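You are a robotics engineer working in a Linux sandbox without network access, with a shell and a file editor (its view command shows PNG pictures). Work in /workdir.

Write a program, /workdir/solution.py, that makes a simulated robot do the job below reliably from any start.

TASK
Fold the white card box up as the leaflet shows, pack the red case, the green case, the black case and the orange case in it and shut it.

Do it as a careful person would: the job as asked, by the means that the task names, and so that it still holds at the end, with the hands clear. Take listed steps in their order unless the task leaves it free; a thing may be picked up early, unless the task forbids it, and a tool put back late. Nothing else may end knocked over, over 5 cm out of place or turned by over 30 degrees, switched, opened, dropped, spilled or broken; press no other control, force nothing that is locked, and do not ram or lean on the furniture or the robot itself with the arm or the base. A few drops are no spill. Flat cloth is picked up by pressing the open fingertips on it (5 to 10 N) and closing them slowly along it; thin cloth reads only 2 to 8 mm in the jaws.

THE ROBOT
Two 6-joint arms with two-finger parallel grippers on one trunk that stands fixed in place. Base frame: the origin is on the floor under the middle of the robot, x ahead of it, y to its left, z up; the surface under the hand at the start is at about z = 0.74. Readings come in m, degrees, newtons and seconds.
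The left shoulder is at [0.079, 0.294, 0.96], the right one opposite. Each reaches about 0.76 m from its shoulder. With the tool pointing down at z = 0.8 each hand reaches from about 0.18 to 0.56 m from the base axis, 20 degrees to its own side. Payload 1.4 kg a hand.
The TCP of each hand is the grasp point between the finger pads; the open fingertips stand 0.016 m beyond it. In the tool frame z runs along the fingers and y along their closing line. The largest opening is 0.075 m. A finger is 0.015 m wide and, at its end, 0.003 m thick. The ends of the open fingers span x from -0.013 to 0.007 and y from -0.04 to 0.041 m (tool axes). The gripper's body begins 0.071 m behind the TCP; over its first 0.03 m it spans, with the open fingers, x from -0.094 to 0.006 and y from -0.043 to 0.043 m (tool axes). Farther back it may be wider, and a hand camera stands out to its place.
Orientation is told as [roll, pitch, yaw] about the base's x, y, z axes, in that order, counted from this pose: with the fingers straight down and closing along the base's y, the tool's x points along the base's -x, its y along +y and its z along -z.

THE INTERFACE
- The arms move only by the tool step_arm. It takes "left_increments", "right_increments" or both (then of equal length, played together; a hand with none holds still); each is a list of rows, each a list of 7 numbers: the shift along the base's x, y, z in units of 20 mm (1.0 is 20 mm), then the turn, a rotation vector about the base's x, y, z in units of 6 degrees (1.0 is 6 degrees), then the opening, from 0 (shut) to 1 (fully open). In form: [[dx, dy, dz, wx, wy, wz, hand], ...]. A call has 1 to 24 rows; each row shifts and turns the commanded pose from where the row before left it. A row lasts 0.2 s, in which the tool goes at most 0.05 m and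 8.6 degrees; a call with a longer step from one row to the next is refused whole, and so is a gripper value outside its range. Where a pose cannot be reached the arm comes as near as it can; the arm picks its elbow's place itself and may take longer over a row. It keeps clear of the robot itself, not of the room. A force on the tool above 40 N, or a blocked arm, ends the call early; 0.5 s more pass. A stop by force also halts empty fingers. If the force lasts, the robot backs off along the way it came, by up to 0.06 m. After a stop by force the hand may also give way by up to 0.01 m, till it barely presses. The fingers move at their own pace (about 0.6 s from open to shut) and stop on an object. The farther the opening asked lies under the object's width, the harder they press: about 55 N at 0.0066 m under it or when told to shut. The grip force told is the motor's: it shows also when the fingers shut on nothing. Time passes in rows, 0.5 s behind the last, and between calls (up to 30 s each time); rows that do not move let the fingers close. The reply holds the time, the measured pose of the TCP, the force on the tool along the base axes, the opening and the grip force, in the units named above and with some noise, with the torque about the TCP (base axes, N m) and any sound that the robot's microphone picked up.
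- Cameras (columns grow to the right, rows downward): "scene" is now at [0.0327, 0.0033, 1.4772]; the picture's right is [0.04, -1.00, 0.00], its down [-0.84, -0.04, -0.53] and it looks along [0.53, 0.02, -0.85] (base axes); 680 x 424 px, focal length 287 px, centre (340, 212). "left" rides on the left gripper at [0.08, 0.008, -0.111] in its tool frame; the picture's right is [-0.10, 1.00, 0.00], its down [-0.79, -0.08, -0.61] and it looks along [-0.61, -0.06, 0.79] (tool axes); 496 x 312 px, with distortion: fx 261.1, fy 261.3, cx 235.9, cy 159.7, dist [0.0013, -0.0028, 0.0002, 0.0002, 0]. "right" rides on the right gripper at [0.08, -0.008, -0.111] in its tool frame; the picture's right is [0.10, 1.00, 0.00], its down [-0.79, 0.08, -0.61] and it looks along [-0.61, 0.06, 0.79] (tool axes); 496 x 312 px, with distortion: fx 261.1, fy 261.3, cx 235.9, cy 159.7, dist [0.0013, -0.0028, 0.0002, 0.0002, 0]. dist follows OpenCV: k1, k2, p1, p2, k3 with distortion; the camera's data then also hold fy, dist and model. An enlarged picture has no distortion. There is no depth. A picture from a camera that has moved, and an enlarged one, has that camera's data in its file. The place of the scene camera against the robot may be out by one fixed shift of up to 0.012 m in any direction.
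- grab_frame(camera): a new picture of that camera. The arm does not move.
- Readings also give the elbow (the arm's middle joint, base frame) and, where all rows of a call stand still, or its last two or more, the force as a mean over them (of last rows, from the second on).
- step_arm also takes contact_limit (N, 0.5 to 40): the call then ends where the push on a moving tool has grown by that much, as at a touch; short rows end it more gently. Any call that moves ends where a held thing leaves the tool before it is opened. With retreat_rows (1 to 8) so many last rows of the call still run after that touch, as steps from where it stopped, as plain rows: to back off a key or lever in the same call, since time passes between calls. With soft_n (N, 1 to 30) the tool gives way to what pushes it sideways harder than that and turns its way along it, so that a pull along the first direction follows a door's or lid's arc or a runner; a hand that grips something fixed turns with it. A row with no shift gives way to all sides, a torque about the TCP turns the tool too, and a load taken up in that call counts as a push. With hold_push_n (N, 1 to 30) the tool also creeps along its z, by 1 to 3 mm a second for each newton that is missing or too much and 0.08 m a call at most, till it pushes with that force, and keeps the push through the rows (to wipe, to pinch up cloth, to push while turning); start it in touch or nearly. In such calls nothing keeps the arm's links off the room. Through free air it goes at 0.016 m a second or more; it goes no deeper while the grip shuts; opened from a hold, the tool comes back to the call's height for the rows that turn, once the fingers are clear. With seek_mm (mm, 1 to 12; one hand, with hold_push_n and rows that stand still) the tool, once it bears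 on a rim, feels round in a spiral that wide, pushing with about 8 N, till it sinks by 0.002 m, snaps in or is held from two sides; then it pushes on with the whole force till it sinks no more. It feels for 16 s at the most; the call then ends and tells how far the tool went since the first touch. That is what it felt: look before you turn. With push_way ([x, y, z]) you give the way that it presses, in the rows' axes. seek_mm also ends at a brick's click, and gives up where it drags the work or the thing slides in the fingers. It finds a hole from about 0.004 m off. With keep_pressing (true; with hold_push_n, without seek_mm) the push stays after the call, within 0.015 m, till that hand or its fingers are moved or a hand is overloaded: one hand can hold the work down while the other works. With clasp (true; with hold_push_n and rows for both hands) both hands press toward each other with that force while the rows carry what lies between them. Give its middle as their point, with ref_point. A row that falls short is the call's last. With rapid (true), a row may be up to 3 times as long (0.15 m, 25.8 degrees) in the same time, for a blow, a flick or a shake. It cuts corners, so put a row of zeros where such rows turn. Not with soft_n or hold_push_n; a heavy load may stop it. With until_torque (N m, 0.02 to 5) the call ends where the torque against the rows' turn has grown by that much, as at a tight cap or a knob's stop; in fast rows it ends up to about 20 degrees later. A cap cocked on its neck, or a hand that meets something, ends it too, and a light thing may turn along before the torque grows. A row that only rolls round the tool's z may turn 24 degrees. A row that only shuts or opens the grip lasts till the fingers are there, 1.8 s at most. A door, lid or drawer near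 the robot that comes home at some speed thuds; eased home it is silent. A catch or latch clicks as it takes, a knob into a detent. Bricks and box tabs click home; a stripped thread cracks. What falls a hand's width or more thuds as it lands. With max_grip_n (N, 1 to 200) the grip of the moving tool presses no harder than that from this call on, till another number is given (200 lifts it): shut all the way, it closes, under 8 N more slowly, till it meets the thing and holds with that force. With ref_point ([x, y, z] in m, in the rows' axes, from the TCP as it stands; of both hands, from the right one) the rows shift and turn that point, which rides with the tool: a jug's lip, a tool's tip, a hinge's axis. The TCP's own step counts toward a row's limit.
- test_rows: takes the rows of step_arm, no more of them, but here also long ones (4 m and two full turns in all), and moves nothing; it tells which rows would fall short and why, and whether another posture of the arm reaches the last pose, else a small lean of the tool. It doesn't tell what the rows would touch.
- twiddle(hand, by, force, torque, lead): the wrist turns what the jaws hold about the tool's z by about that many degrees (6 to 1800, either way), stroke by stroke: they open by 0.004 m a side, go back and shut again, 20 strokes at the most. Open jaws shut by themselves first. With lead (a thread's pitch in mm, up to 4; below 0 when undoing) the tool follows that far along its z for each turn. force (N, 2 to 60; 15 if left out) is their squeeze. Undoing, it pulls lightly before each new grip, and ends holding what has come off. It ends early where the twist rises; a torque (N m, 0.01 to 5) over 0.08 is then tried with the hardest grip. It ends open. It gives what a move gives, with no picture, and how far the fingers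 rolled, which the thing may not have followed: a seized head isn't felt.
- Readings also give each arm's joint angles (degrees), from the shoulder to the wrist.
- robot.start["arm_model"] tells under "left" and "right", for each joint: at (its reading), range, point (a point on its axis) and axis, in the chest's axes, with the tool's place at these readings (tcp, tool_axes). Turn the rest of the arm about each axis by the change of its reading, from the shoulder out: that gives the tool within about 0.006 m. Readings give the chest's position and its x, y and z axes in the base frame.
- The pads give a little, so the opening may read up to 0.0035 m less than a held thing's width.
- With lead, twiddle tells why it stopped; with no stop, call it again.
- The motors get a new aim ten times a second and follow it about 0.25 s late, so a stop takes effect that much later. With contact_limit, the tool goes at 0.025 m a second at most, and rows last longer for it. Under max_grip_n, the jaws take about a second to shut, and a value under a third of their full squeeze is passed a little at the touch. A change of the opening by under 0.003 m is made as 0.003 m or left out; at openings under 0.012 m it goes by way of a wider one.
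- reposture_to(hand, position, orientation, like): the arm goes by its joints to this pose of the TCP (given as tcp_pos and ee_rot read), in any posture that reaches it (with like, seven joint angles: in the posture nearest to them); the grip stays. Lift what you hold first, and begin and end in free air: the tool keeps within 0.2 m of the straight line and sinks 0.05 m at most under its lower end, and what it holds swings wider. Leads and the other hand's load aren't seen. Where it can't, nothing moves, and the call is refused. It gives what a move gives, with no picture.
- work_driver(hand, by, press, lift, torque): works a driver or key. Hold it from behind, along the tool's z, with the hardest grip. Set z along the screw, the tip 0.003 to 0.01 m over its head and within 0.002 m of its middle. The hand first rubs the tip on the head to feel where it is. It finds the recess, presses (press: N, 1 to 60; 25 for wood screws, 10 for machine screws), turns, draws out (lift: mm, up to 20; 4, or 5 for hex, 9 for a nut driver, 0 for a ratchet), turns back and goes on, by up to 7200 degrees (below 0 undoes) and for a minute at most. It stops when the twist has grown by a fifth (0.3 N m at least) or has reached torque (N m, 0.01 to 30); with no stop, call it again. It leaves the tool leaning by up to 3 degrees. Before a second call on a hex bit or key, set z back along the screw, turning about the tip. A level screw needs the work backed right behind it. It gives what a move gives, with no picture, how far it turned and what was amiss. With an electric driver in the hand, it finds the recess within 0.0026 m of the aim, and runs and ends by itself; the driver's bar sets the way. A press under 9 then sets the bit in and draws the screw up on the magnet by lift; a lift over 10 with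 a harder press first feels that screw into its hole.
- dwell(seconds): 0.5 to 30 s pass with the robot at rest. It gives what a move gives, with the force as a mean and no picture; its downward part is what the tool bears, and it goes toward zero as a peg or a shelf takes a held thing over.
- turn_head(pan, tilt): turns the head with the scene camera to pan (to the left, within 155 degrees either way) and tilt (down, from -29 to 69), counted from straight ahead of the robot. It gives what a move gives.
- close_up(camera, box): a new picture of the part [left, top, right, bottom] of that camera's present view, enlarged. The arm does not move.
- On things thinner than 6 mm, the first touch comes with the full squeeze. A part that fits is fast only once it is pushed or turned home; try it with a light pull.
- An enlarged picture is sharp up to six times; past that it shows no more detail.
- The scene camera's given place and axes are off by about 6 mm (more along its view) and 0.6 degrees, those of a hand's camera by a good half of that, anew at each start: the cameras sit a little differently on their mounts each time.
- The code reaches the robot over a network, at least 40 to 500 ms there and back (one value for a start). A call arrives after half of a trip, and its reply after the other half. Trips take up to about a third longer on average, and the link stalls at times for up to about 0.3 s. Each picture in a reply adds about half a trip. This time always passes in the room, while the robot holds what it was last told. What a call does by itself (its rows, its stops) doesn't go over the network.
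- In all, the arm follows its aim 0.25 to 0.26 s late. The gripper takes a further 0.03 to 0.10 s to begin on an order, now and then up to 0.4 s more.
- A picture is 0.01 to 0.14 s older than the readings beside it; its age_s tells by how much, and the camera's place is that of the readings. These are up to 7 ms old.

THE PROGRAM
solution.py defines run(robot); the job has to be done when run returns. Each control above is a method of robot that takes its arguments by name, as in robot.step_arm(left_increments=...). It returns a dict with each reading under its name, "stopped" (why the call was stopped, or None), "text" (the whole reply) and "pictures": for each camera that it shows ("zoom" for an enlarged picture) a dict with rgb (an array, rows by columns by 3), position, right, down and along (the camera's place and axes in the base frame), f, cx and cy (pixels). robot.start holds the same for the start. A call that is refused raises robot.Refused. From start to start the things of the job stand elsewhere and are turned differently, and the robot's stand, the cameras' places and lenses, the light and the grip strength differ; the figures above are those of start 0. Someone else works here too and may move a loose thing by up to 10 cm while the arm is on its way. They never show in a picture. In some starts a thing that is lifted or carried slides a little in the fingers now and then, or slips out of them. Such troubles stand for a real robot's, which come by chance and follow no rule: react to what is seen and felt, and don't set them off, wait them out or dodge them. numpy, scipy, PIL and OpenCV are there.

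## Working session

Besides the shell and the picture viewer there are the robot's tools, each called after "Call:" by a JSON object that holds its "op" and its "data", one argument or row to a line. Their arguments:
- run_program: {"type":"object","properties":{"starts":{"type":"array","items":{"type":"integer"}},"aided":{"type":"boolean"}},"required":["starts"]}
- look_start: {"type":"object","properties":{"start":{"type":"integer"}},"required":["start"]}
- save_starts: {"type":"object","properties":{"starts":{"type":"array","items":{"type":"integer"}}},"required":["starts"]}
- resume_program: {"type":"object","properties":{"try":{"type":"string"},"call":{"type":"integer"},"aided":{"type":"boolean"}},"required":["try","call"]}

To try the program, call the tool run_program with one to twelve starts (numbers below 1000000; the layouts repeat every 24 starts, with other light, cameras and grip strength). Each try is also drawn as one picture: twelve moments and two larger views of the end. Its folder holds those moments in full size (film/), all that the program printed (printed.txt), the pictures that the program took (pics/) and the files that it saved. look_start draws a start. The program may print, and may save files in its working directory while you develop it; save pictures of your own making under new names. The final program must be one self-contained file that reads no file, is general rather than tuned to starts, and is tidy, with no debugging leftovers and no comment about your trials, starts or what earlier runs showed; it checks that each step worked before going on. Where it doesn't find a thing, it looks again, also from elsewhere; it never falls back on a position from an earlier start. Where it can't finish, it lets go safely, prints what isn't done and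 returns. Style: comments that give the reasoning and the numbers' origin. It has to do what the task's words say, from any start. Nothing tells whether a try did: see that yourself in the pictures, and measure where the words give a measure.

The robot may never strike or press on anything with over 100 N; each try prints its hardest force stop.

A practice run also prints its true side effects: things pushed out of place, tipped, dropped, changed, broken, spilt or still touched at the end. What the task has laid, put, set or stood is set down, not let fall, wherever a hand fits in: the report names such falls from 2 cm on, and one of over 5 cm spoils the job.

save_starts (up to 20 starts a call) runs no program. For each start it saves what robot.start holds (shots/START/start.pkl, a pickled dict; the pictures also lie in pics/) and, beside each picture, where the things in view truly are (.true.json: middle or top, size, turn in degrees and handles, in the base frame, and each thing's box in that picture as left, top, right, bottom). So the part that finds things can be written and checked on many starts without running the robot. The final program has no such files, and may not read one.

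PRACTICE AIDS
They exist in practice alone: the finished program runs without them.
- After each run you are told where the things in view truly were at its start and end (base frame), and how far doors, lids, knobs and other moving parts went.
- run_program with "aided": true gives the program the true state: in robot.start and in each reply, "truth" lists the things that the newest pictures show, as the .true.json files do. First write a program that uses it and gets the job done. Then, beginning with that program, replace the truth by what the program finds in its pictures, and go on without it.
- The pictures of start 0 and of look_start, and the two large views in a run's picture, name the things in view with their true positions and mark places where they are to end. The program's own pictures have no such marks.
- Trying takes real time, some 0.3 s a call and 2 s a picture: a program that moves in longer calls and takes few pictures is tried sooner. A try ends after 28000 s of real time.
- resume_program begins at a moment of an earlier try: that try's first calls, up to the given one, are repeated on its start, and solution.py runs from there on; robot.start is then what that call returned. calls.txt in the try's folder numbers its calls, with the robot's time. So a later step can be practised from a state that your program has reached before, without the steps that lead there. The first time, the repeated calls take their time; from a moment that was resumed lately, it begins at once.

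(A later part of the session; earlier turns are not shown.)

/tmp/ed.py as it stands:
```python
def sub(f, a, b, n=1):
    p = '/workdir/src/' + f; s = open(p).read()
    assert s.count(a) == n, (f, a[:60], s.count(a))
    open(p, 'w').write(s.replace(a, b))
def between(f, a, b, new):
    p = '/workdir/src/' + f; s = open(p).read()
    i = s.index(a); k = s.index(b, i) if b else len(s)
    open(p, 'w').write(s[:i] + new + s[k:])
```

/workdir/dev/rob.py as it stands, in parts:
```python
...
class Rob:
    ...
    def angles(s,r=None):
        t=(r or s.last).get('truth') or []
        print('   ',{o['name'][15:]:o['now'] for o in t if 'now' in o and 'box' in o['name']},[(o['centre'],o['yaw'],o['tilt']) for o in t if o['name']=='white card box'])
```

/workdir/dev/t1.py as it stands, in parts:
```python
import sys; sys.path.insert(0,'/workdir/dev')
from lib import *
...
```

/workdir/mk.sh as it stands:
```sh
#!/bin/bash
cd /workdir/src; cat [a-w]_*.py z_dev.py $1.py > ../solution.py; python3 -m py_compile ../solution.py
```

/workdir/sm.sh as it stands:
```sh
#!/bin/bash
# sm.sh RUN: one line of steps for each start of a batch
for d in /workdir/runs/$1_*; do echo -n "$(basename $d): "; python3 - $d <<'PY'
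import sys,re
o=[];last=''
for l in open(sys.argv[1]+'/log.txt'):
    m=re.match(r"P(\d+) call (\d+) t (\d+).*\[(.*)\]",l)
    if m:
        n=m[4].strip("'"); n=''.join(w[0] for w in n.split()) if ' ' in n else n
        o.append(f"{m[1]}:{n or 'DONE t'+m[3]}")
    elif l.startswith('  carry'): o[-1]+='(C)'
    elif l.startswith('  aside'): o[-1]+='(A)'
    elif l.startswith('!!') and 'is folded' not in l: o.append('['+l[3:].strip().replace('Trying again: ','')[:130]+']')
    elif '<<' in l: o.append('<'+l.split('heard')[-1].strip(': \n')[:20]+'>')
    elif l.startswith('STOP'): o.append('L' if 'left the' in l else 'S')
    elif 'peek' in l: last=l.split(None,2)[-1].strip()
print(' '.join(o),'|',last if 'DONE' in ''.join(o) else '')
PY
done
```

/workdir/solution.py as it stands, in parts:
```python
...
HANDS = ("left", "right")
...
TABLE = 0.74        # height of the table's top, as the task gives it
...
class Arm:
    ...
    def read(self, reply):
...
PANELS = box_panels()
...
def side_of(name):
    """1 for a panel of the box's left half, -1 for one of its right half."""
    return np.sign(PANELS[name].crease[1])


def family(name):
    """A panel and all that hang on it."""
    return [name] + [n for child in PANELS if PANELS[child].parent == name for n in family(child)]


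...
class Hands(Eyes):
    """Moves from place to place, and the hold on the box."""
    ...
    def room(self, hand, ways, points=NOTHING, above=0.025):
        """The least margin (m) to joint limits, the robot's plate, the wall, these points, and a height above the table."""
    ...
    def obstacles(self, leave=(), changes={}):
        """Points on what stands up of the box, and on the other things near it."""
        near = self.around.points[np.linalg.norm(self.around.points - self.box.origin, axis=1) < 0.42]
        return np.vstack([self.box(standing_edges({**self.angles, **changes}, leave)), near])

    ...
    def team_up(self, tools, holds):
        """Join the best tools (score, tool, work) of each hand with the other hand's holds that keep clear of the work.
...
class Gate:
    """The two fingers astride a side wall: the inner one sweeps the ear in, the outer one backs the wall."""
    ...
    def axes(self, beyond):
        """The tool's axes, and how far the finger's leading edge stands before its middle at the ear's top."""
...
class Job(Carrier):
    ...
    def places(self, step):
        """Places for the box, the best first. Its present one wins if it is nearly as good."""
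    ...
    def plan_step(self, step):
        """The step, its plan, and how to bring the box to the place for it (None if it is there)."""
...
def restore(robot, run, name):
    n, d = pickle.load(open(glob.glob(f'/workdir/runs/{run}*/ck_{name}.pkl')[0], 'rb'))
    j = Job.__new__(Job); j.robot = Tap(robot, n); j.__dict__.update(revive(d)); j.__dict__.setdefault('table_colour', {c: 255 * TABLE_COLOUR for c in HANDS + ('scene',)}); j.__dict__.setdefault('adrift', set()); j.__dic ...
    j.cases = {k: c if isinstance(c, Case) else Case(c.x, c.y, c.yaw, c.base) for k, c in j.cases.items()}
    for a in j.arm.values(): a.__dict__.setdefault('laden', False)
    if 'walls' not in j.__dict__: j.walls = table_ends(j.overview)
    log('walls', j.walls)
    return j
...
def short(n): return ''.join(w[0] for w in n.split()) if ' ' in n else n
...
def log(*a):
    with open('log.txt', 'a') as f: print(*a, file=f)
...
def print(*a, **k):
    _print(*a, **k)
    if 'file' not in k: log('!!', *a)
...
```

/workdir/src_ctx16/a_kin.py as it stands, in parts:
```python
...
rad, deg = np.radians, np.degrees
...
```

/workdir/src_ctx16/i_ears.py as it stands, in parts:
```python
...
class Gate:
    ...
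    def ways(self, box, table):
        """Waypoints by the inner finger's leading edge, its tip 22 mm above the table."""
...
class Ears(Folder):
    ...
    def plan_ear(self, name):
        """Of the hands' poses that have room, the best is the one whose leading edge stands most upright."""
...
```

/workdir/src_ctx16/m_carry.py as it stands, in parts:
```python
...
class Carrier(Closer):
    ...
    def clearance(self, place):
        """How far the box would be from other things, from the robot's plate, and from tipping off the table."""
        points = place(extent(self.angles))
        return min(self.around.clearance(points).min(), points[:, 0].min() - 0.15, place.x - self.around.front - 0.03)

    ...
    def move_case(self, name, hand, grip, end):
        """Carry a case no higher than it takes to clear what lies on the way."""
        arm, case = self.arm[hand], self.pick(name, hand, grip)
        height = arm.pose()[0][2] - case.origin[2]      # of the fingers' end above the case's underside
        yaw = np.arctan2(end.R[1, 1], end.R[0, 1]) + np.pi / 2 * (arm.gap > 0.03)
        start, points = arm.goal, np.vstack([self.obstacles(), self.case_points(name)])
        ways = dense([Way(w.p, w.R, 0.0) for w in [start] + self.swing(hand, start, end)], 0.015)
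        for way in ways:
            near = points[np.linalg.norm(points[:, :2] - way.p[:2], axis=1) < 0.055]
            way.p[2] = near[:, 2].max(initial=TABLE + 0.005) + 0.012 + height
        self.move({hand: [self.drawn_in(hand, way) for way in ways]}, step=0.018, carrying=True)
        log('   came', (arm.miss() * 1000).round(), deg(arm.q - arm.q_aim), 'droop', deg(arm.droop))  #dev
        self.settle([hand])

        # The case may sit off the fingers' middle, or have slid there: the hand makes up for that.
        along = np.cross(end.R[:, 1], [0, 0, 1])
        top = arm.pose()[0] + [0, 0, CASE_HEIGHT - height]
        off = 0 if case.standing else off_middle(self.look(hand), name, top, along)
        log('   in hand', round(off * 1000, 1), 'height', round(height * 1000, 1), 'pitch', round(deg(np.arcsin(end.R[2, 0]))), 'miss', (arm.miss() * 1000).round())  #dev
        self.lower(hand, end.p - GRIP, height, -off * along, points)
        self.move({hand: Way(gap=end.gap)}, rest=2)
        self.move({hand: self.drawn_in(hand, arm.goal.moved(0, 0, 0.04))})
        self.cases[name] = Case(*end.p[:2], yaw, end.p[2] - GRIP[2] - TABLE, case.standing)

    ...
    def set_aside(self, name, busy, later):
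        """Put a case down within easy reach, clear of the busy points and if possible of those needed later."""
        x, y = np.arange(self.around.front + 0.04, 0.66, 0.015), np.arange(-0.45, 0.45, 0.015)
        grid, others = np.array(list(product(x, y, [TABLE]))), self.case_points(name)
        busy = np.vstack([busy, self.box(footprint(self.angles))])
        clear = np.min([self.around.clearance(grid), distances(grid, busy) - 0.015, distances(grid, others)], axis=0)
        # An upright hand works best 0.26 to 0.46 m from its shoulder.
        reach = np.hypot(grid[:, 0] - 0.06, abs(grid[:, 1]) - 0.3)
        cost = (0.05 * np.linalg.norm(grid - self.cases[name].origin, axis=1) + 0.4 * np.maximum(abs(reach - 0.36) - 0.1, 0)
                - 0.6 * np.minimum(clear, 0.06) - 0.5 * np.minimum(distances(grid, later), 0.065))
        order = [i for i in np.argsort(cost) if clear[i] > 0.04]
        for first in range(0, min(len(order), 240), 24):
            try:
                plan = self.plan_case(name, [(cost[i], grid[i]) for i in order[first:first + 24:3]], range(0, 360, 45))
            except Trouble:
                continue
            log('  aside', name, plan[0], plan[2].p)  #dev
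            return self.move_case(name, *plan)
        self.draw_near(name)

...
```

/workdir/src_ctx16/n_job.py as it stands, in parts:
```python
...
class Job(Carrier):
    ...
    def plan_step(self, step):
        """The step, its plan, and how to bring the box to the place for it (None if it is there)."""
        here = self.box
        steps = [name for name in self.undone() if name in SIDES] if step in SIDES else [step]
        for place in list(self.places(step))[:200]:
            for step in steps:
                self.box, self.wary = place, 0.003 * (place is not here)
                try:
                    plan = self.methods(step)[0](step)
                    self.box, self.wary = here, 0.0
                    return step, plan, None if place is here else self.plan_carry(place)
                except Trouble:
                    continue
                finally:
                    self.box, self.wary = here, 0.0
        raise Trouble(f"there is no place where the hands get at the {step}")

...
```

```bash
cd /workdir && python3 - <<'EOF'
import sys; sys.path.insert(0,'/workdir/dev')
from ed import *
f='m_carry.py'
sub(f, '''            way.p[2] = near[:, 2].max(initial=TABLE + 0.005) + 0.012 + height
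''', '''            least = 0.08 if self.around.clearance(way.p)[0] < 0.03 else 0.005    # thin posts don't show their height
            way.p[2] = near[:, 2].max(initial=TABLE + least) + 0.012 + height
''')
sub(f, '''        order = [i for i in np.argsort(cost) if clear[i] > 0.04]
''', '''        for end in (self.cases[name].origin, self.box.origin):   # the ways there and back should not lead over other things
            over = np.mean([self.around.clearance(points) < 0.03 for points in np.linspace(grid, end, 20)], axis=0)
            cost += over * np.linalg.norm(grid - end, axis=1)
        order = [i for i in np.argsort(cost) if clear[i] > 0.04]
''')
EOF
./mk.sh x2 && tail -n 3 solution.py && python3 -c "import solution"
```

```text
    STOP = lambda j, steps: steps == ['lid'] or j.tries[steps[0]] > 3
    try: _run(Tap(robot))
    except Stop: pass
```

Call:
{"op": "run_program", "data": {
  "starts": [18,22],
  "aided": true
}}

```text
start 18: the program ran to its end; ended at 729 s after 432 calls; force stops 0; side effects: none; picture: runs/133_start18/film.png
truly, at the start (base frame, m): white card box middle [0.374, -0.08, 0.741], turned -108.0 degrees; red case middle [0.336, 0.202, 0.749], turned -96.0 degrees; white card box inside top [0.376, -0.08, 0.743], turned -108.0 degrees; green case middle [0.36, 0.122, 0.749], turned 2.0 degrees; black case middle [0.23, -0.299, 0.749], turned 26.0 degrees; orange case middle [0.306, -0.266, 0.749], turned 144.0 degrees; white card box left front ear middle [0.325, 0.049, 0.741], turned to -0.0 degrees (shut 90.0, open 0.0); white card box inner wall middle [0.248, -0.04, 0.741], turned to 0.0 degrees (shut 90.0, open 0.0); white card box wall top middle [0.271, -0.047, 0.741], turned to -0.0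 degrees (shut 90.0, open 0.0); white card box front wall middle [0.295, -0.055, 0.741], turned to -0.0 degrees (shut 90.0, open 0.0); white card box left side middle [0.407, 0.023, 0.741], turned to 0.0 degrees (shut 90.0, open 0.0); white card box right front ear middle [0.26, -0.157, 0.741], turned to -0.0 degrees (shut 90.0, open 0.0); white card box right side middle [0.342, -0.183, 0.741], turned to 0.0 degrees (shut 90.0, open 0.0); white card box left back ear middle [0.485, -0.002, 0.741], turned to 0.0 degrees (shut 90.0, open 0.0); white card box right back ear middle [0.42, -0.208, 0.741], turned to 0.0 degrees (shut 90.0, open 0.0); white card box back wall middle [0.454, -0.105, 0.741], turned to -0.0 degrees (shut 90.0, open 0.0)
truly, at the end (base frame, m): white card box middle [0.348, 0.026, 0.742], turned -96.0 degrees; red case middle [0.336, 0.202, 0.749], turned -96.0 degrees; white card box inside top [0.35, 0.026, 0.743], turned -96.0 degrees; green case middle [0.517, 0.33, 0.749], turned 1.0 degrees; black case middle [0.23, -0.299, 0.749], turned 26.0 degrees; orange case middle [0.306, -0.266, 0.749], turned 144.0 degrees; slim brass core middle [0.29, -0.43, 0.751], turned -90.0 degrees; stout brass core middle [0.29, -0.49, 0.751], turned -90.0 degrees; yellow mould half middle [0.38, -0.46, 0.748], turned -90.0 degrees; brass sprue bush middle [0.47, -0.46, 0.762], turned -90.0 degrees; pressure plate middle [0.275, -0.6, 0.744], turned -90.0 degrees; bush block middle [0.47, -0.46, 0.75], turned -90.0 degrees; white card box left front ear middle [0.29, 0.101, 0.77], turned to 74.4 degrees (shut 90.0, open 0.0); white card box left side middle [0.358, 0.119, 0.762], turned to 71.3 degrees (shut 90.0, open 0.0); mould clamp middle [0.41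, -0.6, 0.776], turned -90.0 degrees; white card box left back ear middle [0.44, 0.112, 0.762], turned to -0.9 degrees (shut 90.0, open 0.0)
truly, parts that move: white card box left front ear turns from 90 (shut) to 0 (open) degrees: -0 at the start, -0.4 to 138.8 on the way, 74.4 at the end; white card box inner wall turns from 90 (shut) to 0 (open) degrees: 0 at the start, 0 to 2.8 on the way, 1 at the end; white card box wall top turns from 90 (shut) to 0 (open) degrees: -0 at the start, -0.2 to 1.4 on the way, 0.5 at the end; white card box front wall turns from 90 (shut) to 0 (open) degrees: -0 at the start, -5.7 to 0.2 on the way, -0.3 at the end; white card box left side turns from 90 (shut) to 0 (open) degrees: 0 at the start, 0 to 134.3 on the way, 71.3 at the end; white card box right front ear turns from 90 (shut) to 0 (open) degrees: -0 at the start, -0.4 to 14.7 on the way, 1.5 at the end; white card box right side turns from 90 (shut) to 0 (open) degrees: 0 at the start, 0 to 134.4 on the way, 69.8 at the end; white card box left back ear turns from 90 (shut) to 0 (open) degrees: 0 at the start, -0.9 to 0 on the way, -0.9 at the end

start 22: the program ran to its end; ended at 1119 s after 775 calls; force stops 0; side effects: none; picture: runs/133_start22/film.png
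truly, at the start (base frame, m): white card box middle [0.407, 0.13, 0.741], turned -96.0 degrees; red case middle [0.44, 0.378, 0.749], turned 170.0 degrees; white card box inside top [0.409, 0.13, 0.743], turned -96.0 degrees; green case middle [0.275, 0.281, 0.749], turned -52.0 degrees; black case middle [0.334, -0.126, 0.749], turned -47.0 degrees; orange case middle [0.652, -0.092, 0.749], turned -27.0 degrees; white card box left front ear middle [0.333, 0.246, 0.741], turned to -0.0 degrees (shut 90.0, open 0.0); white card box right front ear middle [0.311, 0.031, 0.741], turned to -0.0 degrees (shut 90.0, open 0.0); white card box front wall middle [0.324, 0.138, 0.741], turned to -0.0 degrees (shut 90.0, open 0.0); white card box wall top middle [0.299, 0.14, 0.741], turned to -0.0 degrees (shut 90.0, open 0.0); white card box inner wall middle [0.275, 0.143, 0.741], turned to 0.0 degrees (shut 90.0, open 0.0); white card box left side middle [0.418, 0.237, 0.741], turned to 0.0 degrees (shut 90.0, open 0.0); white card box right side middle [0.396, 0.022, 0.741], turned to 0.0 degrees (shut 90.0, open 0.0); white card box left back ear middle [0.5, 0.229, 0.741], turned to 0.0 degrees (shut 90.0, open 0.0); white card box back wall middle [0.49, 0.122, 0.741], turned to -0.0 degrees (shut 90.0, open 0.0); white card box right back ear middle [0.479, 0.014, 0.741], turned to 0.0 degrees (shut 90.0, open 0.0)
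truly, at the end (base frame, m): white card box middle [0.377, 0.025, 0.741], turned 0.0 degrees; red case middle [0.409, 0.056, 0.752], turned -180.0 degrees; white card box inside top [0.377, 0.027, 0.743], turned 0.0 degrees; green case middle [0.348, 0.055, 0.752], turned -90.0 degrees; black case middle [0.348, 0.006, 0.752], turned -86.0 degrees; orange case middle [0.407, 0.002, 0.752], turned -4.0 degrees; pressure plate middle [0.325, -0.4, 0.744], turned -90.0 degrees; stout brass core middle [0.34, -0.29, 0.751], turned -90.0 degrees; thumb nut middle [0.34, -0.515, 0.747], turned -90.0 degrees; white card box lid flap middle [0.379, 0.254, 0.755], turned to 48.8 degrees (shut 90.0, open 0.0); slim brass core middle [0.34, -0.23, 0.751], turned -90.0 degrees; mould clamp middle [0.46, -0.4, 0.776], turned -90.0 degrees; thumb nut middle [0.34, -0.58, 0.747], turned -90.0 degrees; white card box left lid wing middle [0.297, 0.19, 0.757], turned to 91.4 degrees (shut 90.0, open 0.0); pink mould half middle [0.43, -0.545, 0.748], turned -90.0 degrees; yellow mould half middle [0.43, -0.26, 0.748], turned -90.0 degrees
truly, parts that move: white card box left front ear turns from 90 (shut) to 0 (open) degrees: -0 at the start, -0 to 145.7 on the way, 89.5 at the end; white card box right front ear turns from 90 (shut) to 0 (open) degrees: -0 at the start, -0.3 to 143.9 on the way, 89.5 at the end; white card box front wall turns from 90 (shut) to 0 (open) degrees: -0 at the start, -0 to 93.8 on the way, 89.4 at the end; white card box wall top turns from 90 (shut) to 0 (open) degrees: -0 at the start, -0 to 97.8 on the way, 80.6 at the end; white card box inner wall turns from 90 (shut) to 0 (open) degrees: 0 at the start, 0 to 109.2 on the way, 98.4 at the end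; white card box left side turns from 90 (shut) to 0 (open) degrees: 0 at the start, 0 to 133.6 on the way, 88.5 at the end; white card box right side turns from 90 (shut) to 0 (open) degrees: 0 at the start, 0 to 134.3 on the way, 88.6 at the end; white card box left back ear turns from 90 (shut) to 0 (open) degrees: 0 at the start, 0 to 172 on the way, 90.3 at the end
Trying again: the green case has been moved
```

```bash
cd /workdir && ./sm.sh 133 | cut -c1-330; grep "aside\|draw" runs/133_start22/log.txt | cut -c1-120; grep kit runs/133_start22/log.txt | uniq -c; grep -v "miss\|share\|fit \|kit\|seen\|came" runs/133_start18/log.txt | cut -c1-170 | head -70
```

```text
133_start18: 1:ls 2:rs(A) 3:rs(C) 4:rs 5:lfe 6:lfe(C) 7:lfe 8:lfe 9:lfe 10:rfe(C) 11:rfe 12:rfe(C) 13:rfe 14:rfe(C) 15:rfe 16:rfe(C) 17:rfe 18:rfe | 
133_start22: 1:ls 2:rs(A) 3:rs 4:rs(A) 5:rs(C) 6:rs 7:lfe 8:rfe 9:lbe 10:rbe 11:wt(A) 12:wt(C) 13:wt 14:fw <click, click> 15:rw S 16:lw 17:flap 18:red 19:green [the green case has been moved] 20:green 21:black 22:orange 23:lid | 
  aside black right [ 0.29 -0.22  0.75]
  draw right [ 0.69 -0.07  0.75] [ 0.67  0.24 -0.71] [-0.67 -0.24 -0.71] [44.16 15.7  14.24] [ 0.42 -0.48  4.83]
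  aside orange right [ 0.54 -0.18  0.75]
  aside green left [0.31 0.39 0.75]
     23   kit [('mould cla', [0.46, -0.4], -90.0)]
  rim 278
 s1 (0.3591, -0.0899, -17.7) [-15.1 -10.1   0.1] [0.08 0.06] 
  rim 150
  rim 197
  rim 229
  rim 176
  rim 183
  rim 106
  rim 179
  rim 166
  rim 182
  rim 255
  rim 156
  rim 166
  rim 140
  rim 278
  rim 278
cal [1.36 2.17 2.84 0.96 1.38 2.31 3.1  2.55 2.39 2.89 2.03 1.83 1.7 ] {'left': 3, 'right': 3}
   [-0.08  0.34 -0.05  1.19 -0.34  2.23] [4.82 2.68 0.59] [-0.45 -1.59  2.9 ]
   [-0.1  -0.11  0.52 -2.08 -0.07 -3.7 ] [-6.13  2.26  2.96] [ 0.74 -2.99  1.35]
   scene [13.16  9.4   2.12] [0.42 0.61 0.21] [-0.01 -0.    0.01  0.11 -0.13  0.05]
 s2 (0.3725, -0.0794, -17.6) [-1.7  0.5  0.2] [0.07 0.06] 
P1 call 72 t 96 cpu 7: ['left side'] 0
  plan 0.0286 left {'flip': 1, 'lean': 0}
  check 0.08
 s3 (0.3729, -0.0800, -17.6) [-2.2  0.3  0.1] [0.08 0.08] ls=71
P2 call 136 t 188 cpu 9: ['right side'] 0
  plan 0.0275 right {'flip': -1, 'lean': 0}
  aside green left [0.51 0.33 0.75]
 s4 (0.3730, -0.0800, -17.6) [-2.2  0.3  0.1] [0.08 0.08] ls=71
P3 call 161 t 223 cpu 11: ['right side'] 0
  plan 0.0275 right {'flip': -1, 'lean': 0}
  carry left (0.3500, 0.0000, 0.0) 13
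  check 0.1
 s5 (0.3479, -0.0029, -0.5) [-1.3 -0.1 -0.2] [0.09 0.  ] ls=69
P4 call 177 t 253 cpu 13: ['right side'] 0
  plan 0.0276 right {'flip': -1, 'lean': 0}
  check 0.14
 s6 (0.3480, -0.0008, -0.3) [-2.  -0.1 -0.3] [0.12 0.  ] ls=70 rs=70
P5 call 241 t 338 cpu 15: ['left front ear'] 0
  plan 0.0178 left {'flip': 1, 'pitch': -20}
  check 0.18
 s7 (0.3518, -0.0240, 6.1) [-1.2  0.   0.2] [0.12 0.  ] ls=71 lfe=4 rs=70
P6 call 257 t 371 cpu 17: ['left front ear'] 1
  plan 0.0302 left {'flip': 1, 'pitch': 0}
  carry left (0.3500, 0.0000, -12.0) 13
  check 0.14
 s8 (0.3496, -0.0002, -11.9) [-1.4  0.4  0.2] [0.11 0.  ] ls=70 lfe=4 rs=70
P7 call 270 t 397 cpu 19: ['left front ear'] 1
  plan 0.0316 left {'flip': 1, 'pitch': 0}
  check 0.16
 s9 (0.3550, -0.0202, -7.3) [-0.9 -0.1 -0.1] [0.11 0.  ] ls=71 lfe=17 rs=70
P8 call 286 t 429 cpu 21: ['left front ear'] 2
  plan 0.0268 left {'flip': 1, 'pitch': -10}
  check 0.16
 s10 (0.3555, -0.0197, -7.4) [-0.4  0.4 -0.3] [0.11 0.  ] ls=73 lfe=53 rs=69
P9 call 302 t 462 cpu 22: ['left front ear'] 3
  plan 0.0268 left {'flip': 1, 'pitch': -10}
  check 0.16
 s11 (0.3554, -0.0199, -7.5) [-0.5  0.2 -0.3] [0.08 0.  ] ls=72 lfe=77/75 rs=69
P10 call 315 t 492 cpu 24: ['right front ear'] 0
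  plan 0.0189 right {'flip': 1, 'pitch': -20}
  carry left (0.3500, 0.0000, 0.0) 13
  check 0.11
 s12 (0.3501, 0.0004, -0.4) [-1.1  0.1 -0. ] [0.1 0. ] ls=71 lfe=77/75 rs=69
P11 call 328 t 517 cpu 26: ['right front ear'] 0
  plan 0.0189 right {'flip': 1, 'pitch': -20}
  check 0.1
 s13 (0.3523, 0.0255, -7.6) [-0.8  0.4 -0.4] [0.1 0. ] ls=71 lfe=77 rs=69 rfe=2
P12 call 342 t 549 cpu 28: ['right front ear'] 1
```

```bash
cd /workdir && cat > dev/earstat.py <<'EOF'
import glob, re, sys, collections
sys.path.insert(0, '/workdir')
import solution as S
S.log = lambda *a: None
st = collections.defaultdict(list)
for f in sorted(glob.glob('/workdir/runs/*/log.txt')):
    if int(f.split('/')[-2].split('_')[0]) < 85: continue
    t = open(f).read()
    for m in re.finditer(r"\['(\w+ \w+ ear)'\] (\d+)\n((?:(?!\nP\d).)*)", t, re.S):
        name, n, body = m.group(1), int(m.group(2)), m.group(3)
        p = re.search(r"plan \S+ (\w+) \{'flip': (-?1), 'pitch': (-?\d+)", body)
        if not p or 'aside' in body or 'carry' in body or '!!' in body or n > 0 or not re.search(r' s\d+ ', body): continue
        a = re.findall(S.short(name) + r"=(-?\d+)", body)
        g = S.Gate(name, p.group(1), int(p.group(2)), int(p.group(3)))
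        st[(name.split()[1], int(g.end * g.flip), g.pitch, round(g.axes(0)[1], 1))].append(int(a[-1]) if a else 0)
for k in sorted(st): print(k, len(st[k]), sorted(st[k])[:8], 'median', sorted(st[k])[len(st[k]) // 2])
for fl in (1, -1): print(fl, [round(S.Gate('left front ear', 'left', fl, p).axes(0)[1], 1) for p in (-20, -10, 0, 10, 20, 30)])
EOF
python3 dev/earstat.py
```

```text
('back', -1, 30, np.float64(8.9)) 26 [2, 7, 86, 86, 86, 87, 87, 87] median 88
('back', 1, -10, np.float64(9.1)) 8 [88, 88, 88, 88, 89, 89, 90, 91] median 89
('back', 1, 0, np.float64(6.0)) 92 [85, 87, 87, 87, 87, 87, 87, 87] median 90
('front', -1, -20, np.float64(46.5)) 2 [2, 4] median 4
('front', -1, -10, np.float64(31.7)) 7 [9, 53, 54, 55, 61, 74, 90] median 55
('front', -1, 0, np.float64(23.0)) 6 [72, 73, 74, 77, 88, 90] median 77
('front', -1, 20, np.float64(12.6)) 15 [21, 74, 74, 75, 75, 76, 76, 77] median 77
('front', -1, 30, np.float64(8.9)) 72 [73, 74, 74, 74, 75, 75, 75, 75] median 77
('front', 1, -10, np.float64(9.1)) 6 [75, 78, 78, 78, 79, 86] median 78
('front', 1, 0, np.float64(6.0)) 20 [0, 79, 79, 80, 80, 80, 81, 81] median 82
1 [np.float64(46.5), np.float64(31.7), np.float64(23.0), np.float64(17.1), np.float64(12.6), np.float64(8.9)]
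-1 [np.float64(12.6), np.float64(9.1), np.float64(6.0), np.float64(5.9), np.float64(5.6), np.float64(5.2)]
```

```bash
cd /workdir && python3 - <<'EOF'
import sys; sys.path.insert(0,'/workdir/dev')
from ed import *
f='i_ears.py'
between(f, '    def plan_ear(self, name):', '        return self.team_up(', '''    def plan_ear(self, name):
        """Of the hands' poses that have room, the best is the one whose leading edge stands most upright.

        An edge that overhangs by more than 20 mm presses the ear down instead of round.
        """
        points, tools = self.obstacles(family(PANELS[name].parent)), []
        away = -side_of(name)
        for hand, flip, pitch in product(HANDS, (1, -1), (-20, -10, 0, 10, 20, 30)):
            gate = Gate(name, hand, flip, pitch)
            # An ear that is half folded already is met on its way.
            work = gate.ways(self.box, Gate.SWEEP[3 if self.angles[name] > 62 else 0:])
            margin, overhang = min(self.room(hand, work[:-3] + work[-1:], points), 0.006), gate.axes(0)[1]
            if margin > 0 and overhang < 20:
                tools.append((0.02 + margin - 5e-4 * overhang - 5e-5 * abs(pitch), gate, work))
''')
EOF
./mk.sh x2; cat > dev/earplace.py <<'EOF'
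import sys, time, numpy as np
sys.path.insert(0, '/workdir')
import solution as S
L = []
S.log = lambda *a: L.append(a)
class R: start = {}; Refused = Exception
S.Hands.allowed = lambda *a: True
def go(run, n, steps):
    j = S.restore(R(), run, n)
    print(run, n, j.box, 'front', round(j.around.front, 3))
    for step in steps:
        t = time.time(); P = list(j.places(step))
        try:
            st, plan, carry = j.plan_step(step)
            print('  ', step, len(P), plan.tool.key[1:], carry and (carry[0], carry[2][-1], len(carry[2])), round(time.time() - t, 1))
            if carry: j.box = carry[2][-1]
        except S.Trouble as e: print('  ', step, len(P), e, round(time.time() - t, 1))
        j.angles[step] = 78 if 'front' in step else 89
if __name__ == '__main__':
    go(sys.argv[1], int(sys.argv[2]), ['left front ear', 'right front ear', 'left back ear', 'right back ear', 'wall top'])
EOF
python3 dev/earplace.py 133_start18 5
```

```text
133_start18 5 (0.3480, -0.0008, -0.3) front 0.19
   left front ear 324 ('left', 1, 30) ('left', (0.3500, 0.0000, -25.0), 13) 2.1
   right front ear 324 ('right', 1, 30) ('left', (0.3500, 0.0000, 25.0), 13) 2.1
   left back ear 324 ('left', 1, 0) ('left', (0.3500, 0.0000, 0.0), 13) 1.6
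   right back ear 324 ('right', 1, 0) None 1.3
   wall top 324 ('right', -1, 0) ('right', (0.3600, 0.0200, 90.0), 13) 1.8
```

```bash
cd /workdir && python3 - <<'EOF'
import sys; sys.path.insert(0,'/workdir/dev')
from ed import *
sub('n_job.py', "for place in list(self.places(step))[:200]:", "for place in list(self.places(step)):")
EOF
./mk.sh x2; nproc; for r in runs/123_start* runs/126_start6[0-3]; do n=$(grep -m1 "left front ear" $r/log.txt | cut -d' ' -f1 | tr -d P); echo "$(basename $r) $n"; done | xargs -P4 -L1 sh -c 'python3 dev/earplace.py $0 $1 | tr -d "\n" | sed "s/left/l/g; s/right/r/g; s/ front ear/fe/g; s/ back ear/be/g; s/  */ /g; s/[\x27]//g; s/00,/,/g"; echo' | cut -c1-250
python3 - <<'EOF'
import sys; sys.path.insert(0,'/workdir/dev')
from earplace import *
j = S.restore(R(), '133_start18', 5)
P = list(j.places('left front ear'))
for step in ('left front ear', 'right front ear'):
    ok = []
    for p in P[::3]:
        j.box = p
        try: j.plan_ear(step); ok.append(round(S.deg(p.yaw)))
        except S.Trouble: pass
    print(step, S.Counter(ok))
EOF
```

```text
2
123_start48 5 (0.4290, -0.0005, -179.9) front 0.23 lfe 510 (r, -1, -10) None 2.7 rfe 510 (l, -1, 0) None 2.6 lbe 510 (r, -1, 30) None 2.8 rbe 510 (l, -1, 30) None 2.5 wall top 510 (r, -1, 0) (l, (0.38, 0.02, 90.0), 13) 3.3
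123_start49 5 (0.4120, 0.0038, 0.6) front 0.275 lfe 615 (l, 1, 30) None 2.6 rfe 615 (r, 1, 30) None 2.8 lbe 615 (l, 1, 0) None 2.8 rbe 615 (r, 1, 0) None 2.8 wall top 615 (r, -1, 0) (r, (0.42, 0.02, 90.0), 13) 3.6
123_start50 5 (0.4303, -0.0040, -179.9) front 0.28 lfe 595 (r, -1, 0) None 2.7 rfe 595 (l, -1, 0) None 2.7 lbe 595 (r, -1, 30) None 2.8 rbe 595 (l, -1, 30) None 2.7 wall top 595 (r, -1, 0) (l, (0.42, 0.02, 90.0), 13) 3.7
123_start51 5 (0.4109, 0.0022, 0.3) front 0.225 lfe 546 (l, 1, 30) None 3.0 rfe 546 (r, 1, 30) None 2.8 lbe 546 (l, 1, 0) None 2.5 rbe 546 (r, 1, 0) None 2.8 wall top 546 (r, -1, 0) (r, (0.3750, 0.02, 90.0), 13) 3.8
123_start52 7 (0.4102, 0.0029, 0.6) front 0.275 lfe 534 (l, 1, 30) None 2.9 rfe 534 (r, 1, 30) None 3.0 lbe 534 (l, 1, 0) None 2.5 rbe 534 (r, 1, 0) None 2.8 wall top 534 (r, -1, 0) (r, (0.42, 0.02, 90.0), 13) 3.6
123_start54 3 (0.3861, 0.0121, -25.5) front 0.195 lfe 325 (l, 1, 30) None 2.8 rfe 325 (r, -1, -20) None 2.8 lbe 325 (l, 1, -20) None 2.8 rbe 325 (r, 1, 0) None 2.8 wall top 325 (r, -1, 0) (r, (0.36, 0.02, 90.0), 13) 3.6
123_start53 3 (0.4047, 0.0082, -10.3) front 0.225 lfe 572 (l, 1, 30) None 2.7 rfe 572 (r, 1, 30) (l, (0.41, 0.00, 0.0), 13) 3.4 lbe 572 (l, 1, 0) None 2.8 rbe 572 (r, 1, 0) None 2.8 wall top 572 (r, -1, 0) (r, (0.3750, 0.02, 90.0), 13) 3.5
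123_start55 4 (0.4079, 0.0004, 0.2) front 0.23 lfe 478 (l, 1, 30) None 2.7 rfe 478 (r, 1, 30) None 2.8 lbe 478 (l, 1, 0) None 2.8 rbe 478 (r, 1, 0) None 2.8 wall top 478 (r, -1, 0) (r, (0.38, 0.02, 90.0), 13) 3.9
123_start56 6 (0.4141, 0.0036, 1.6) front 0.225 lfe 453 (l, 1, 30) None 2.7 rfe 453 (r, 1, 30) None 2.6 lbe 453 (l, 1, 0) None 2.8 rbe 453 (r, 1, 0) None 2.8 wall top 453 (r, -1, 0) (r, (0.3750, 0.02, 90.0), 13) 3.5
123_start57 5 (0.4113, 0.0061, 1.0) front 0.325 lfe 539 (l, 1, 30) None 2.8 rfe 539 (r, 1, 30) None 2.8 lbe 539 (l, 1, 0) None 2.7 rbe 539 (r, 1, 0) None 2.8 wall top 539 (r, -1, 0) (r, (0.42, 0.02, 90.0), 13) 3.7
123_start58 5 (0.4128, 0.0052, 1.2) front 0.325 lfe 582 (l, 1, 30) None 2.7 rfe 582 (r, 1, 30) None 2.7 lbe 582 (l, 1, 0) None 2.6 rbe 582 (r, 1, 0) None 2.8 wall top 582 (r, -1, 0) (r, (0.42, 0.02, 90.0), 13) 3.6
123_start59 4 (0.4075, -0.0211, -4.4) front 0.225 lfe 521 (l, 1, 30) None 2.7 rfe 521 (r, 1, 20) None 2.7 lbe 521 (l, 1, -10) None 2.8 rbe 521 (r, 1, 0) None 2.8 wall top 521 (r, -1, 0) (r, (0.3750, 0.02, 90.0), 13) 3.4
126_start60 6 (0.4120, 0.0062, 0.4) front 0.225 lfe 466 (l, 1, 30) None 3.0 rfe 466 (r, 1, 30) None 2.8 lbe 469 (l, 1, 0) None 2.8 rbe 469 (r, 1, 0) None 2.9 wall top 469 (r, -1, 0) (r, (0.3750, 0.02, 90.0), 13) 3.6
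126_start63 5 (0.4133, 0.0089, 0.8) front 0.28 lfe 535 (l, 1, 30) None 2.6 rfe 535 (r, 1, 30) None 2.8 lbe 536 (l, 1, 0) None 2.4 rbe 536 (r, 1, 0) None 2.8 wall top 536 (r, -1, 0) (r, (0.42, 0.02, 90.0), 13) 3.3
126_start62 6 (0.4281, -0.0023, -179.5) front 0.195 lfe 462 (r, -1, -10) None 2.7 rfe 462 (l, -1, 0) None 2.8 lbe 462 (r, -1, 30) None 2.9 rbe 462 (l, -1, 30) None 2.7 wall top 462 (r, -1, 0) (l, (0.36, 0.02, 90.0), 13) 3.2
126_start61 8 (0.3910, 0.0041, 0.5) front 0.19 lfe 408 (l, 1, 20) None 2.7 rfe 408 (r, 1, 20) None 2.9 lbe 408 (l, 1, 0) None 2.7 rbe 408 (r, 1, 0) None 2.7 wall top 408 (r, -1, 0) (r, (0.36, 0.02, 90.0), 13) 3.4
left front ear Counter({102: 18, 115: 17, 78: 12, 90: 12, -25: 4, 65: 2})
right front ear Counter({65: 15, 78: 12, 90: 8, 25: 1, 115: 1})
```

```bash
cd /workdir && ./mk.sh x0 && tail -30 solution.py && wc solution.py && ls src && cat final.sh
```

```text
    pickle.dump(plainify(dict(view=v, box=box, angles=angles, truth=j.robot.truth, prior=(j.box, j.guesses(), sorted(j.loose)))), open(f's{j.s:02d}.pkl', 'wb'))
    t = true_angles(j); e = ''
    if any(o['name'] == 'white card box' for o in j.robot.truth or []):
        b = true_box(j.robot.truth)[0]; e = np.array([(box.x - b.x) * 1000, (box.y - b.y) * 1000, deg(wrap(box.yaw - b.yaw))]).round(1)
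    log(f' s{j.s}', box, e, np.round(misfit, 2), ' '.join(f"{short(n)}={angles[n]:.0f}" + (f"/{t[n]:.0f}" if n in t and abs(t[n] - angles[n]) > 2.5 else '') for n in PANELS if angles[n] and n in j.loose or abs(t.get(n, 0) - angles[n]) > 4))
class Stop(Exception): pass
STOP = None
def report(j, steps):
    j.p = getattr(j, 'p', 0) + 1
    checkpoint(j, j.p)
    log(f'P{j.p} call {j.robot.n} t {j.robot.t:.0f} cpu {time.process_time():.0f}:', steps[:1], j.tries[steps[0]] if steps else '')
    if STOP and STOP(j, steps): raise Stop()
_print = print
def print(*a, **k):
    _print(*a, **k)
    if 'file' not in k: log('!!', *a)
_run = run
def wall(j, tag=''):
    j.look_at(j.box(PANELS['wall top'][1] + np.array([[.05, .05, 0], [-.05, -.05, .05]])), 0)
    t = true_angles(j); a = [t.get(n, np.nan) for n in WALL]
    log('        wall', tag, a, 'edge', round(1000 * folded('inner wall', np.array([[-.1515, 0, 0]]), dict(zip(WALL, a)))[0, 2], 1))
def stop_info(j, stop):
    a, b = (j.balls(h, Way(*j.arm[h].pose(), j.arm[h].gap)) for h in HANDS)
    d = np.linalg.norm(a[0][0][:, None] - b[0][0], axis=2) - a[1][:, None] - b[1]
    log('   near', [(*map(int, np.unravel_index(k, d.shape)), round(d.flat[k] * 1000)) for k in np.argsort(d.ravel())[:3]], [(j.box.local(j.arm[h].pose()[0]) * 1000).round() for h in HANDS])
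    if 'blocked' in stop or 'force' in stop:
        snap(j, np.vstack([a[0][0][:10], b[0][0][:10]])); snap(j, 'left'); snap(j, 'right')
PEEK = ('front wall', 'back wall')
def run(robot):
    _run(Tap(robot))
  2659  18751 143013 solution.py
a_kin.py
b_move.py
c_see.py
d_model.py
e_sight.py
f_eyes.py
g_plan.py
h_fold.py
i_ears.py
k_wall.py
l_lid.py
m_carry.py
n_job.py
x0.py
x1.py
x2.py
x3.py
z_dev.py
#!/bin/bash
# the finished program: no dev lines
cd /workdir/src; cat [a-w]_*.py | grep -v '#dev' > ../solution.py; cd ..; python3 -m py_compile solution.py
grep -nE '\b(log|keep|report|trace|peek|snap|open|stop_info)\(' solution.py
python3 dev/lint.py solution.py; wc -l solution.py
```

Call:
{"op": "run_program", "data": {
  "starts": [18,66],
  "aided": true
}}

```text
start 18: the program ran to its end; ended at 1337 s after 791 calls; force stops 0; side effects: none; picture: runs/134_start18/film.png
truly, at the start (base frame, m): white card box middle [0.374, -0.08, 0.741], turned -108.0 degrees; red case middle [0.336, 0.202, 0.749], turned -96.0 degrees; white card box inside top [0.376, -0.08, 0.743], turned -108.0 degrees; green case middle [0.36, 0.122, 0.749], turned 2.0 degrees; black case middle [0.23, -0.299, 0.749], turned 26.0 degrees; orange case middle [0.306, -0.266, 0.749], turned 144.0 degrees; white card box left front ear middle [0.325, 0.049, 0.741], turned to -0.0 degrees (shut 90.0, open 0.0); white card box inner wall middle [0.248, -0.04, 0.741], turned to 0.0 degrees (shut 90.0, open 0.0); white card box wall top middle [0.271, -0.047, 0.741], turned to -0.0 degrees (shut 90.0, open 0.0); white card box front wall middle [0.295, -0.055, 0.741], turned to -0.0 degrees (shut 90.0, open 0.0); white card box left side middle [0.407, 0.023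, 0.741], turned to 0.0 degrees (shut 90.0, open 0.0); white card box right front ear middle [0.26, -0.157, 0.741], turned to -0.0 degrees (shut 90.0, open 0.0); white card box right side middle [0.342, -0.183, 0.741], turned to 0.0 degrees (shut 90.0, open 0.0); white card box left back ear middle [0.485, -0.002, 0.741], turned to 0.0 degrees (shut 90.0, open 0.0); white card box right back ear middle [0.42, -0.208, 0.741], turned to 0.0 degrees (shut 90.0, open 0.0); white card box back wall middle [0.454, -0.105, 0.741], turned to -0.0 degrees (shut 90.0, open 0.0)
truly, at the end (base frame, m): white card box middle [0.366, 0.023, 0.741], turned -1.0 degrees; red case middle [0.336, 0.051, 0.752], turned 179.0 degrees; white card box inside top [0.366, 0.025, 0.743], turned -1.0 degrees; green case middle [0.397, 0.05, 0.752], turned 0.0 degrees; slim brass core middle [0.29, -0.43, 0.751], turned -90.0 degrees; stout brass core middle [0.29, -0.49, 0.751], turned -90.0 degrees; yellow mould half middle [0.38, -0.46, 0.748], turned -90.0 degrees; brass sprue bush middle [0.47, -0.46, 0.762], turned -90.0 degrees; bush block middle [0.47, -0.46, 0.75], turned -90.0 degrees; pressure plate middle [0.275, -0.6, 0.744], turned -90.0 degrees; mould clamp middle [0.41, -0.6, 0.776], turned -90.0 degrees; white card box left back ear middle [0.305, 0.082, 0.763], turned to 89.3 degrees (shut 90.0, open 0.0); white card box back wall middle [0.367, 0.086, 0.763], turned to 87.3 degrees (shut 90.0, open 0.0); white card box right back ear middle [0.429, 0.081, 0.763], turned to 89.3 degrees (shut 90.0, open 0.0); white card box left lid wing middle [0.285, 0.029, 0.766], turned to 91.2 degrees (shut 90.0, open 0.0); white card box lid middle [0.366, 0.03, 0.782], turned to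 95.6 degrees (shut 90.0, open 0.0)
truly, parts that move: white card box left front ear turns from 90 (shut) to 0 (open) degrees: -0 at the start, -0 to 142.5 on the way, 89.5 at the end; white card box inner wall turns from 90 (shut) to 0 (open) degrees: 0 at the start, 0 to 109.2 on the way, 85.6 at the end; white card box wall top turns from 90 (shut) to 0 (open) degrees: -0 at the start, -0 to 95.1 on the way, 93.4 at the end; white card box front wall turns from 90 (shut) to 0 (open) degrees: -0 at the start, -0 to 90.8 on the way, 89.3 at the end; white card box left side turns from 90 (shut) to 0 (open) degrees: 0 at the start, 0 to 132.1 on the way, 89.8 at the end; white card box right front ear turns from 90 (shut) to 0 (open) degrees: -0 at the start, -0.5 to 145.7 on the way, 89.5 at the end; white card box right side turns from 90 (shut) to 0 (open) degrees: 0 at the start, 0 to 134.4 on the way, 89.8 at the end; white card box left back ear turns from 90 (shut) to 0 (open) degrees: 0 at the start, 0 to 172 on the way, 89.3 at the end
The box is folded, packed and shut.

start 66: the program ran to its end; ended at 1464 s after 815 calls; force stops 0; side effects: none; picture: runs/134_start66/film.png
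truly, at the start (base frame, m): white card box middle [0.374, -0.08, 0.741], turned -108.0 degrees; red case middle [0.336, 0.202, 0.749], turned -96.0 degrees; white card box inside top [0.376, -0.08, 0.743], turned -108.0 degrees; green case middle [0.36, 0.122, 0.749], turned 2.0 degrees; black case middle [0.23, -0.299, 0.749], turned 26.0 degrees; orange case middle [0.306, -0.266, 0.749], turned 144.0 degrees; white card box right side middle [0.342, -0.183, 0.741], turned to 0.0 degrees (shut 90.0, open 0.0); white card box right back ear middle [0.42, -0.208, 0.741], turned to 0.0 degrees (shut 90.0, open 0.0); white card box left front ear middle [0.325, 0.049, 0.741], turned to -0.0 degrees (shut 90.0, open 0.0); white card box inner wall middle [0.248, -0.04, 0.741], turned to 0.0 degrees (shut 90.0, open 0.0); white card box wall top middle [0.271, -0.047, 0.741], turned to -0.0 degrees (shut 90.0, open 0.0); white card box right front ear middle [0.26, -0.157, 0.741], turned to -0.0 degrees (shut 90.0, open 0.0); white card box front wall middle [0.295, -0.055, 0.741], turned to -0.0 degrees (shut 90.0, open 0.0); white card box right lid wing middle [0.501, -0.223, 0.741], turned to 0.0 degrees (shut 90.0, open 0.0); white card box left side middle [0.407, 0.023, 0.741], turned to 0.0 degrees (shut 90.0, open 0.0); slim brass core middle [0.29, -0.43, 0.751], turned -90.0 degrees
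truly, at the end (base frame, m): white card box middle [0.362, 0.017, 0.741], turned -11.0 degrees; red case middle [0.337, 0.055, 0.752], turned -179.0 degrees; white card box inside top [0.362, 0.019, 0.743], turned -11.0 degrees; green case middle [0.395, 0.04, 0.752], turned -11.0 degrees; slim brass core middle [0.29, -0.43, 0.751], turned -90.0 degrees; stout brass core middle [0.29, -0.49, 0.751], turned -90.0 degrees; yellow mould half middle [0.38, -0.46, 0.748], turned -90.0 degrees; brass sprue bush middle [0.47, -0.46, 0.762], turned -90.0 degrees; bush block middle [0.47, -0.46, 0.75], turned -90.0 degrees; pressure plate middle [0.275, -0.6, 0.744], turned -90.0 degrees; mould clamp middle [0.41, -0.6, 0.776], turned -90.0 degrees; white card box left back ear middle [0.313, 0.087, 0.763], turned to 89.4 degrees (shut 90.0, open 0.0); white card box back wall middle [0.374, 0.079, 0.763], turned to 87.3 degrees (shut 90.0, open 0.0); white card box left lid wing middle [0.283, 0.039, 0.765], turned to 91.7 degrees (shut 90.0, open 0.0); white card box left side middle [0.277, 0.035, 0.763], turned to 89.8 degrees (shut 90.0, open 0.0); white card box lid middle [0.363, 0.024, 0.781], turned to 96.0 degrees (shut 90.0, open 0.0)
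truly, parts that move: white card box right side turns from 90 (shut) to 0 (open) degrees: 0 at the start, 0 to 134.2 on the way, 89.8 at the end; white card box right back ear turns from 90 (shut) to 0 (open) degrees: 0 at the start, -0.2 to 172 on the way, 89.3 at the end; white card box left front ear turns from 90 (shut) to 0 (open) degrees: -0 at the start, -0.2 to 141 on the way, 89.5 at the end; white card box inner wall turns from 90 (shut) to 0 (open) degrees: 0 at the start, 0 to 108.6 on the way, 85.4 at the end; white card box wall top turns from 90 (shut) to 0 (open) degrees: -0 at the start, -0 to 97.9 on the way, 93.7 at the end; white card box right front ear turns from 90 (shut) to 0 (open) degrees: -0 at the start, -0.2 to 148 on the way, 89.5 at the end; white card box front wall turns from 90 (shut) to 0 (open) degrees: -0 at the start, -0 to 90.8 on the way, 89.3 at the end; white card box right lid wing turns from 90 (shut) to 0 (open) degrees: 0 at the start, 0 to 172 on the way, 94.8 at the end
Trying again: the finger slipped off the left wing
The box is folded, packed and shut.
```

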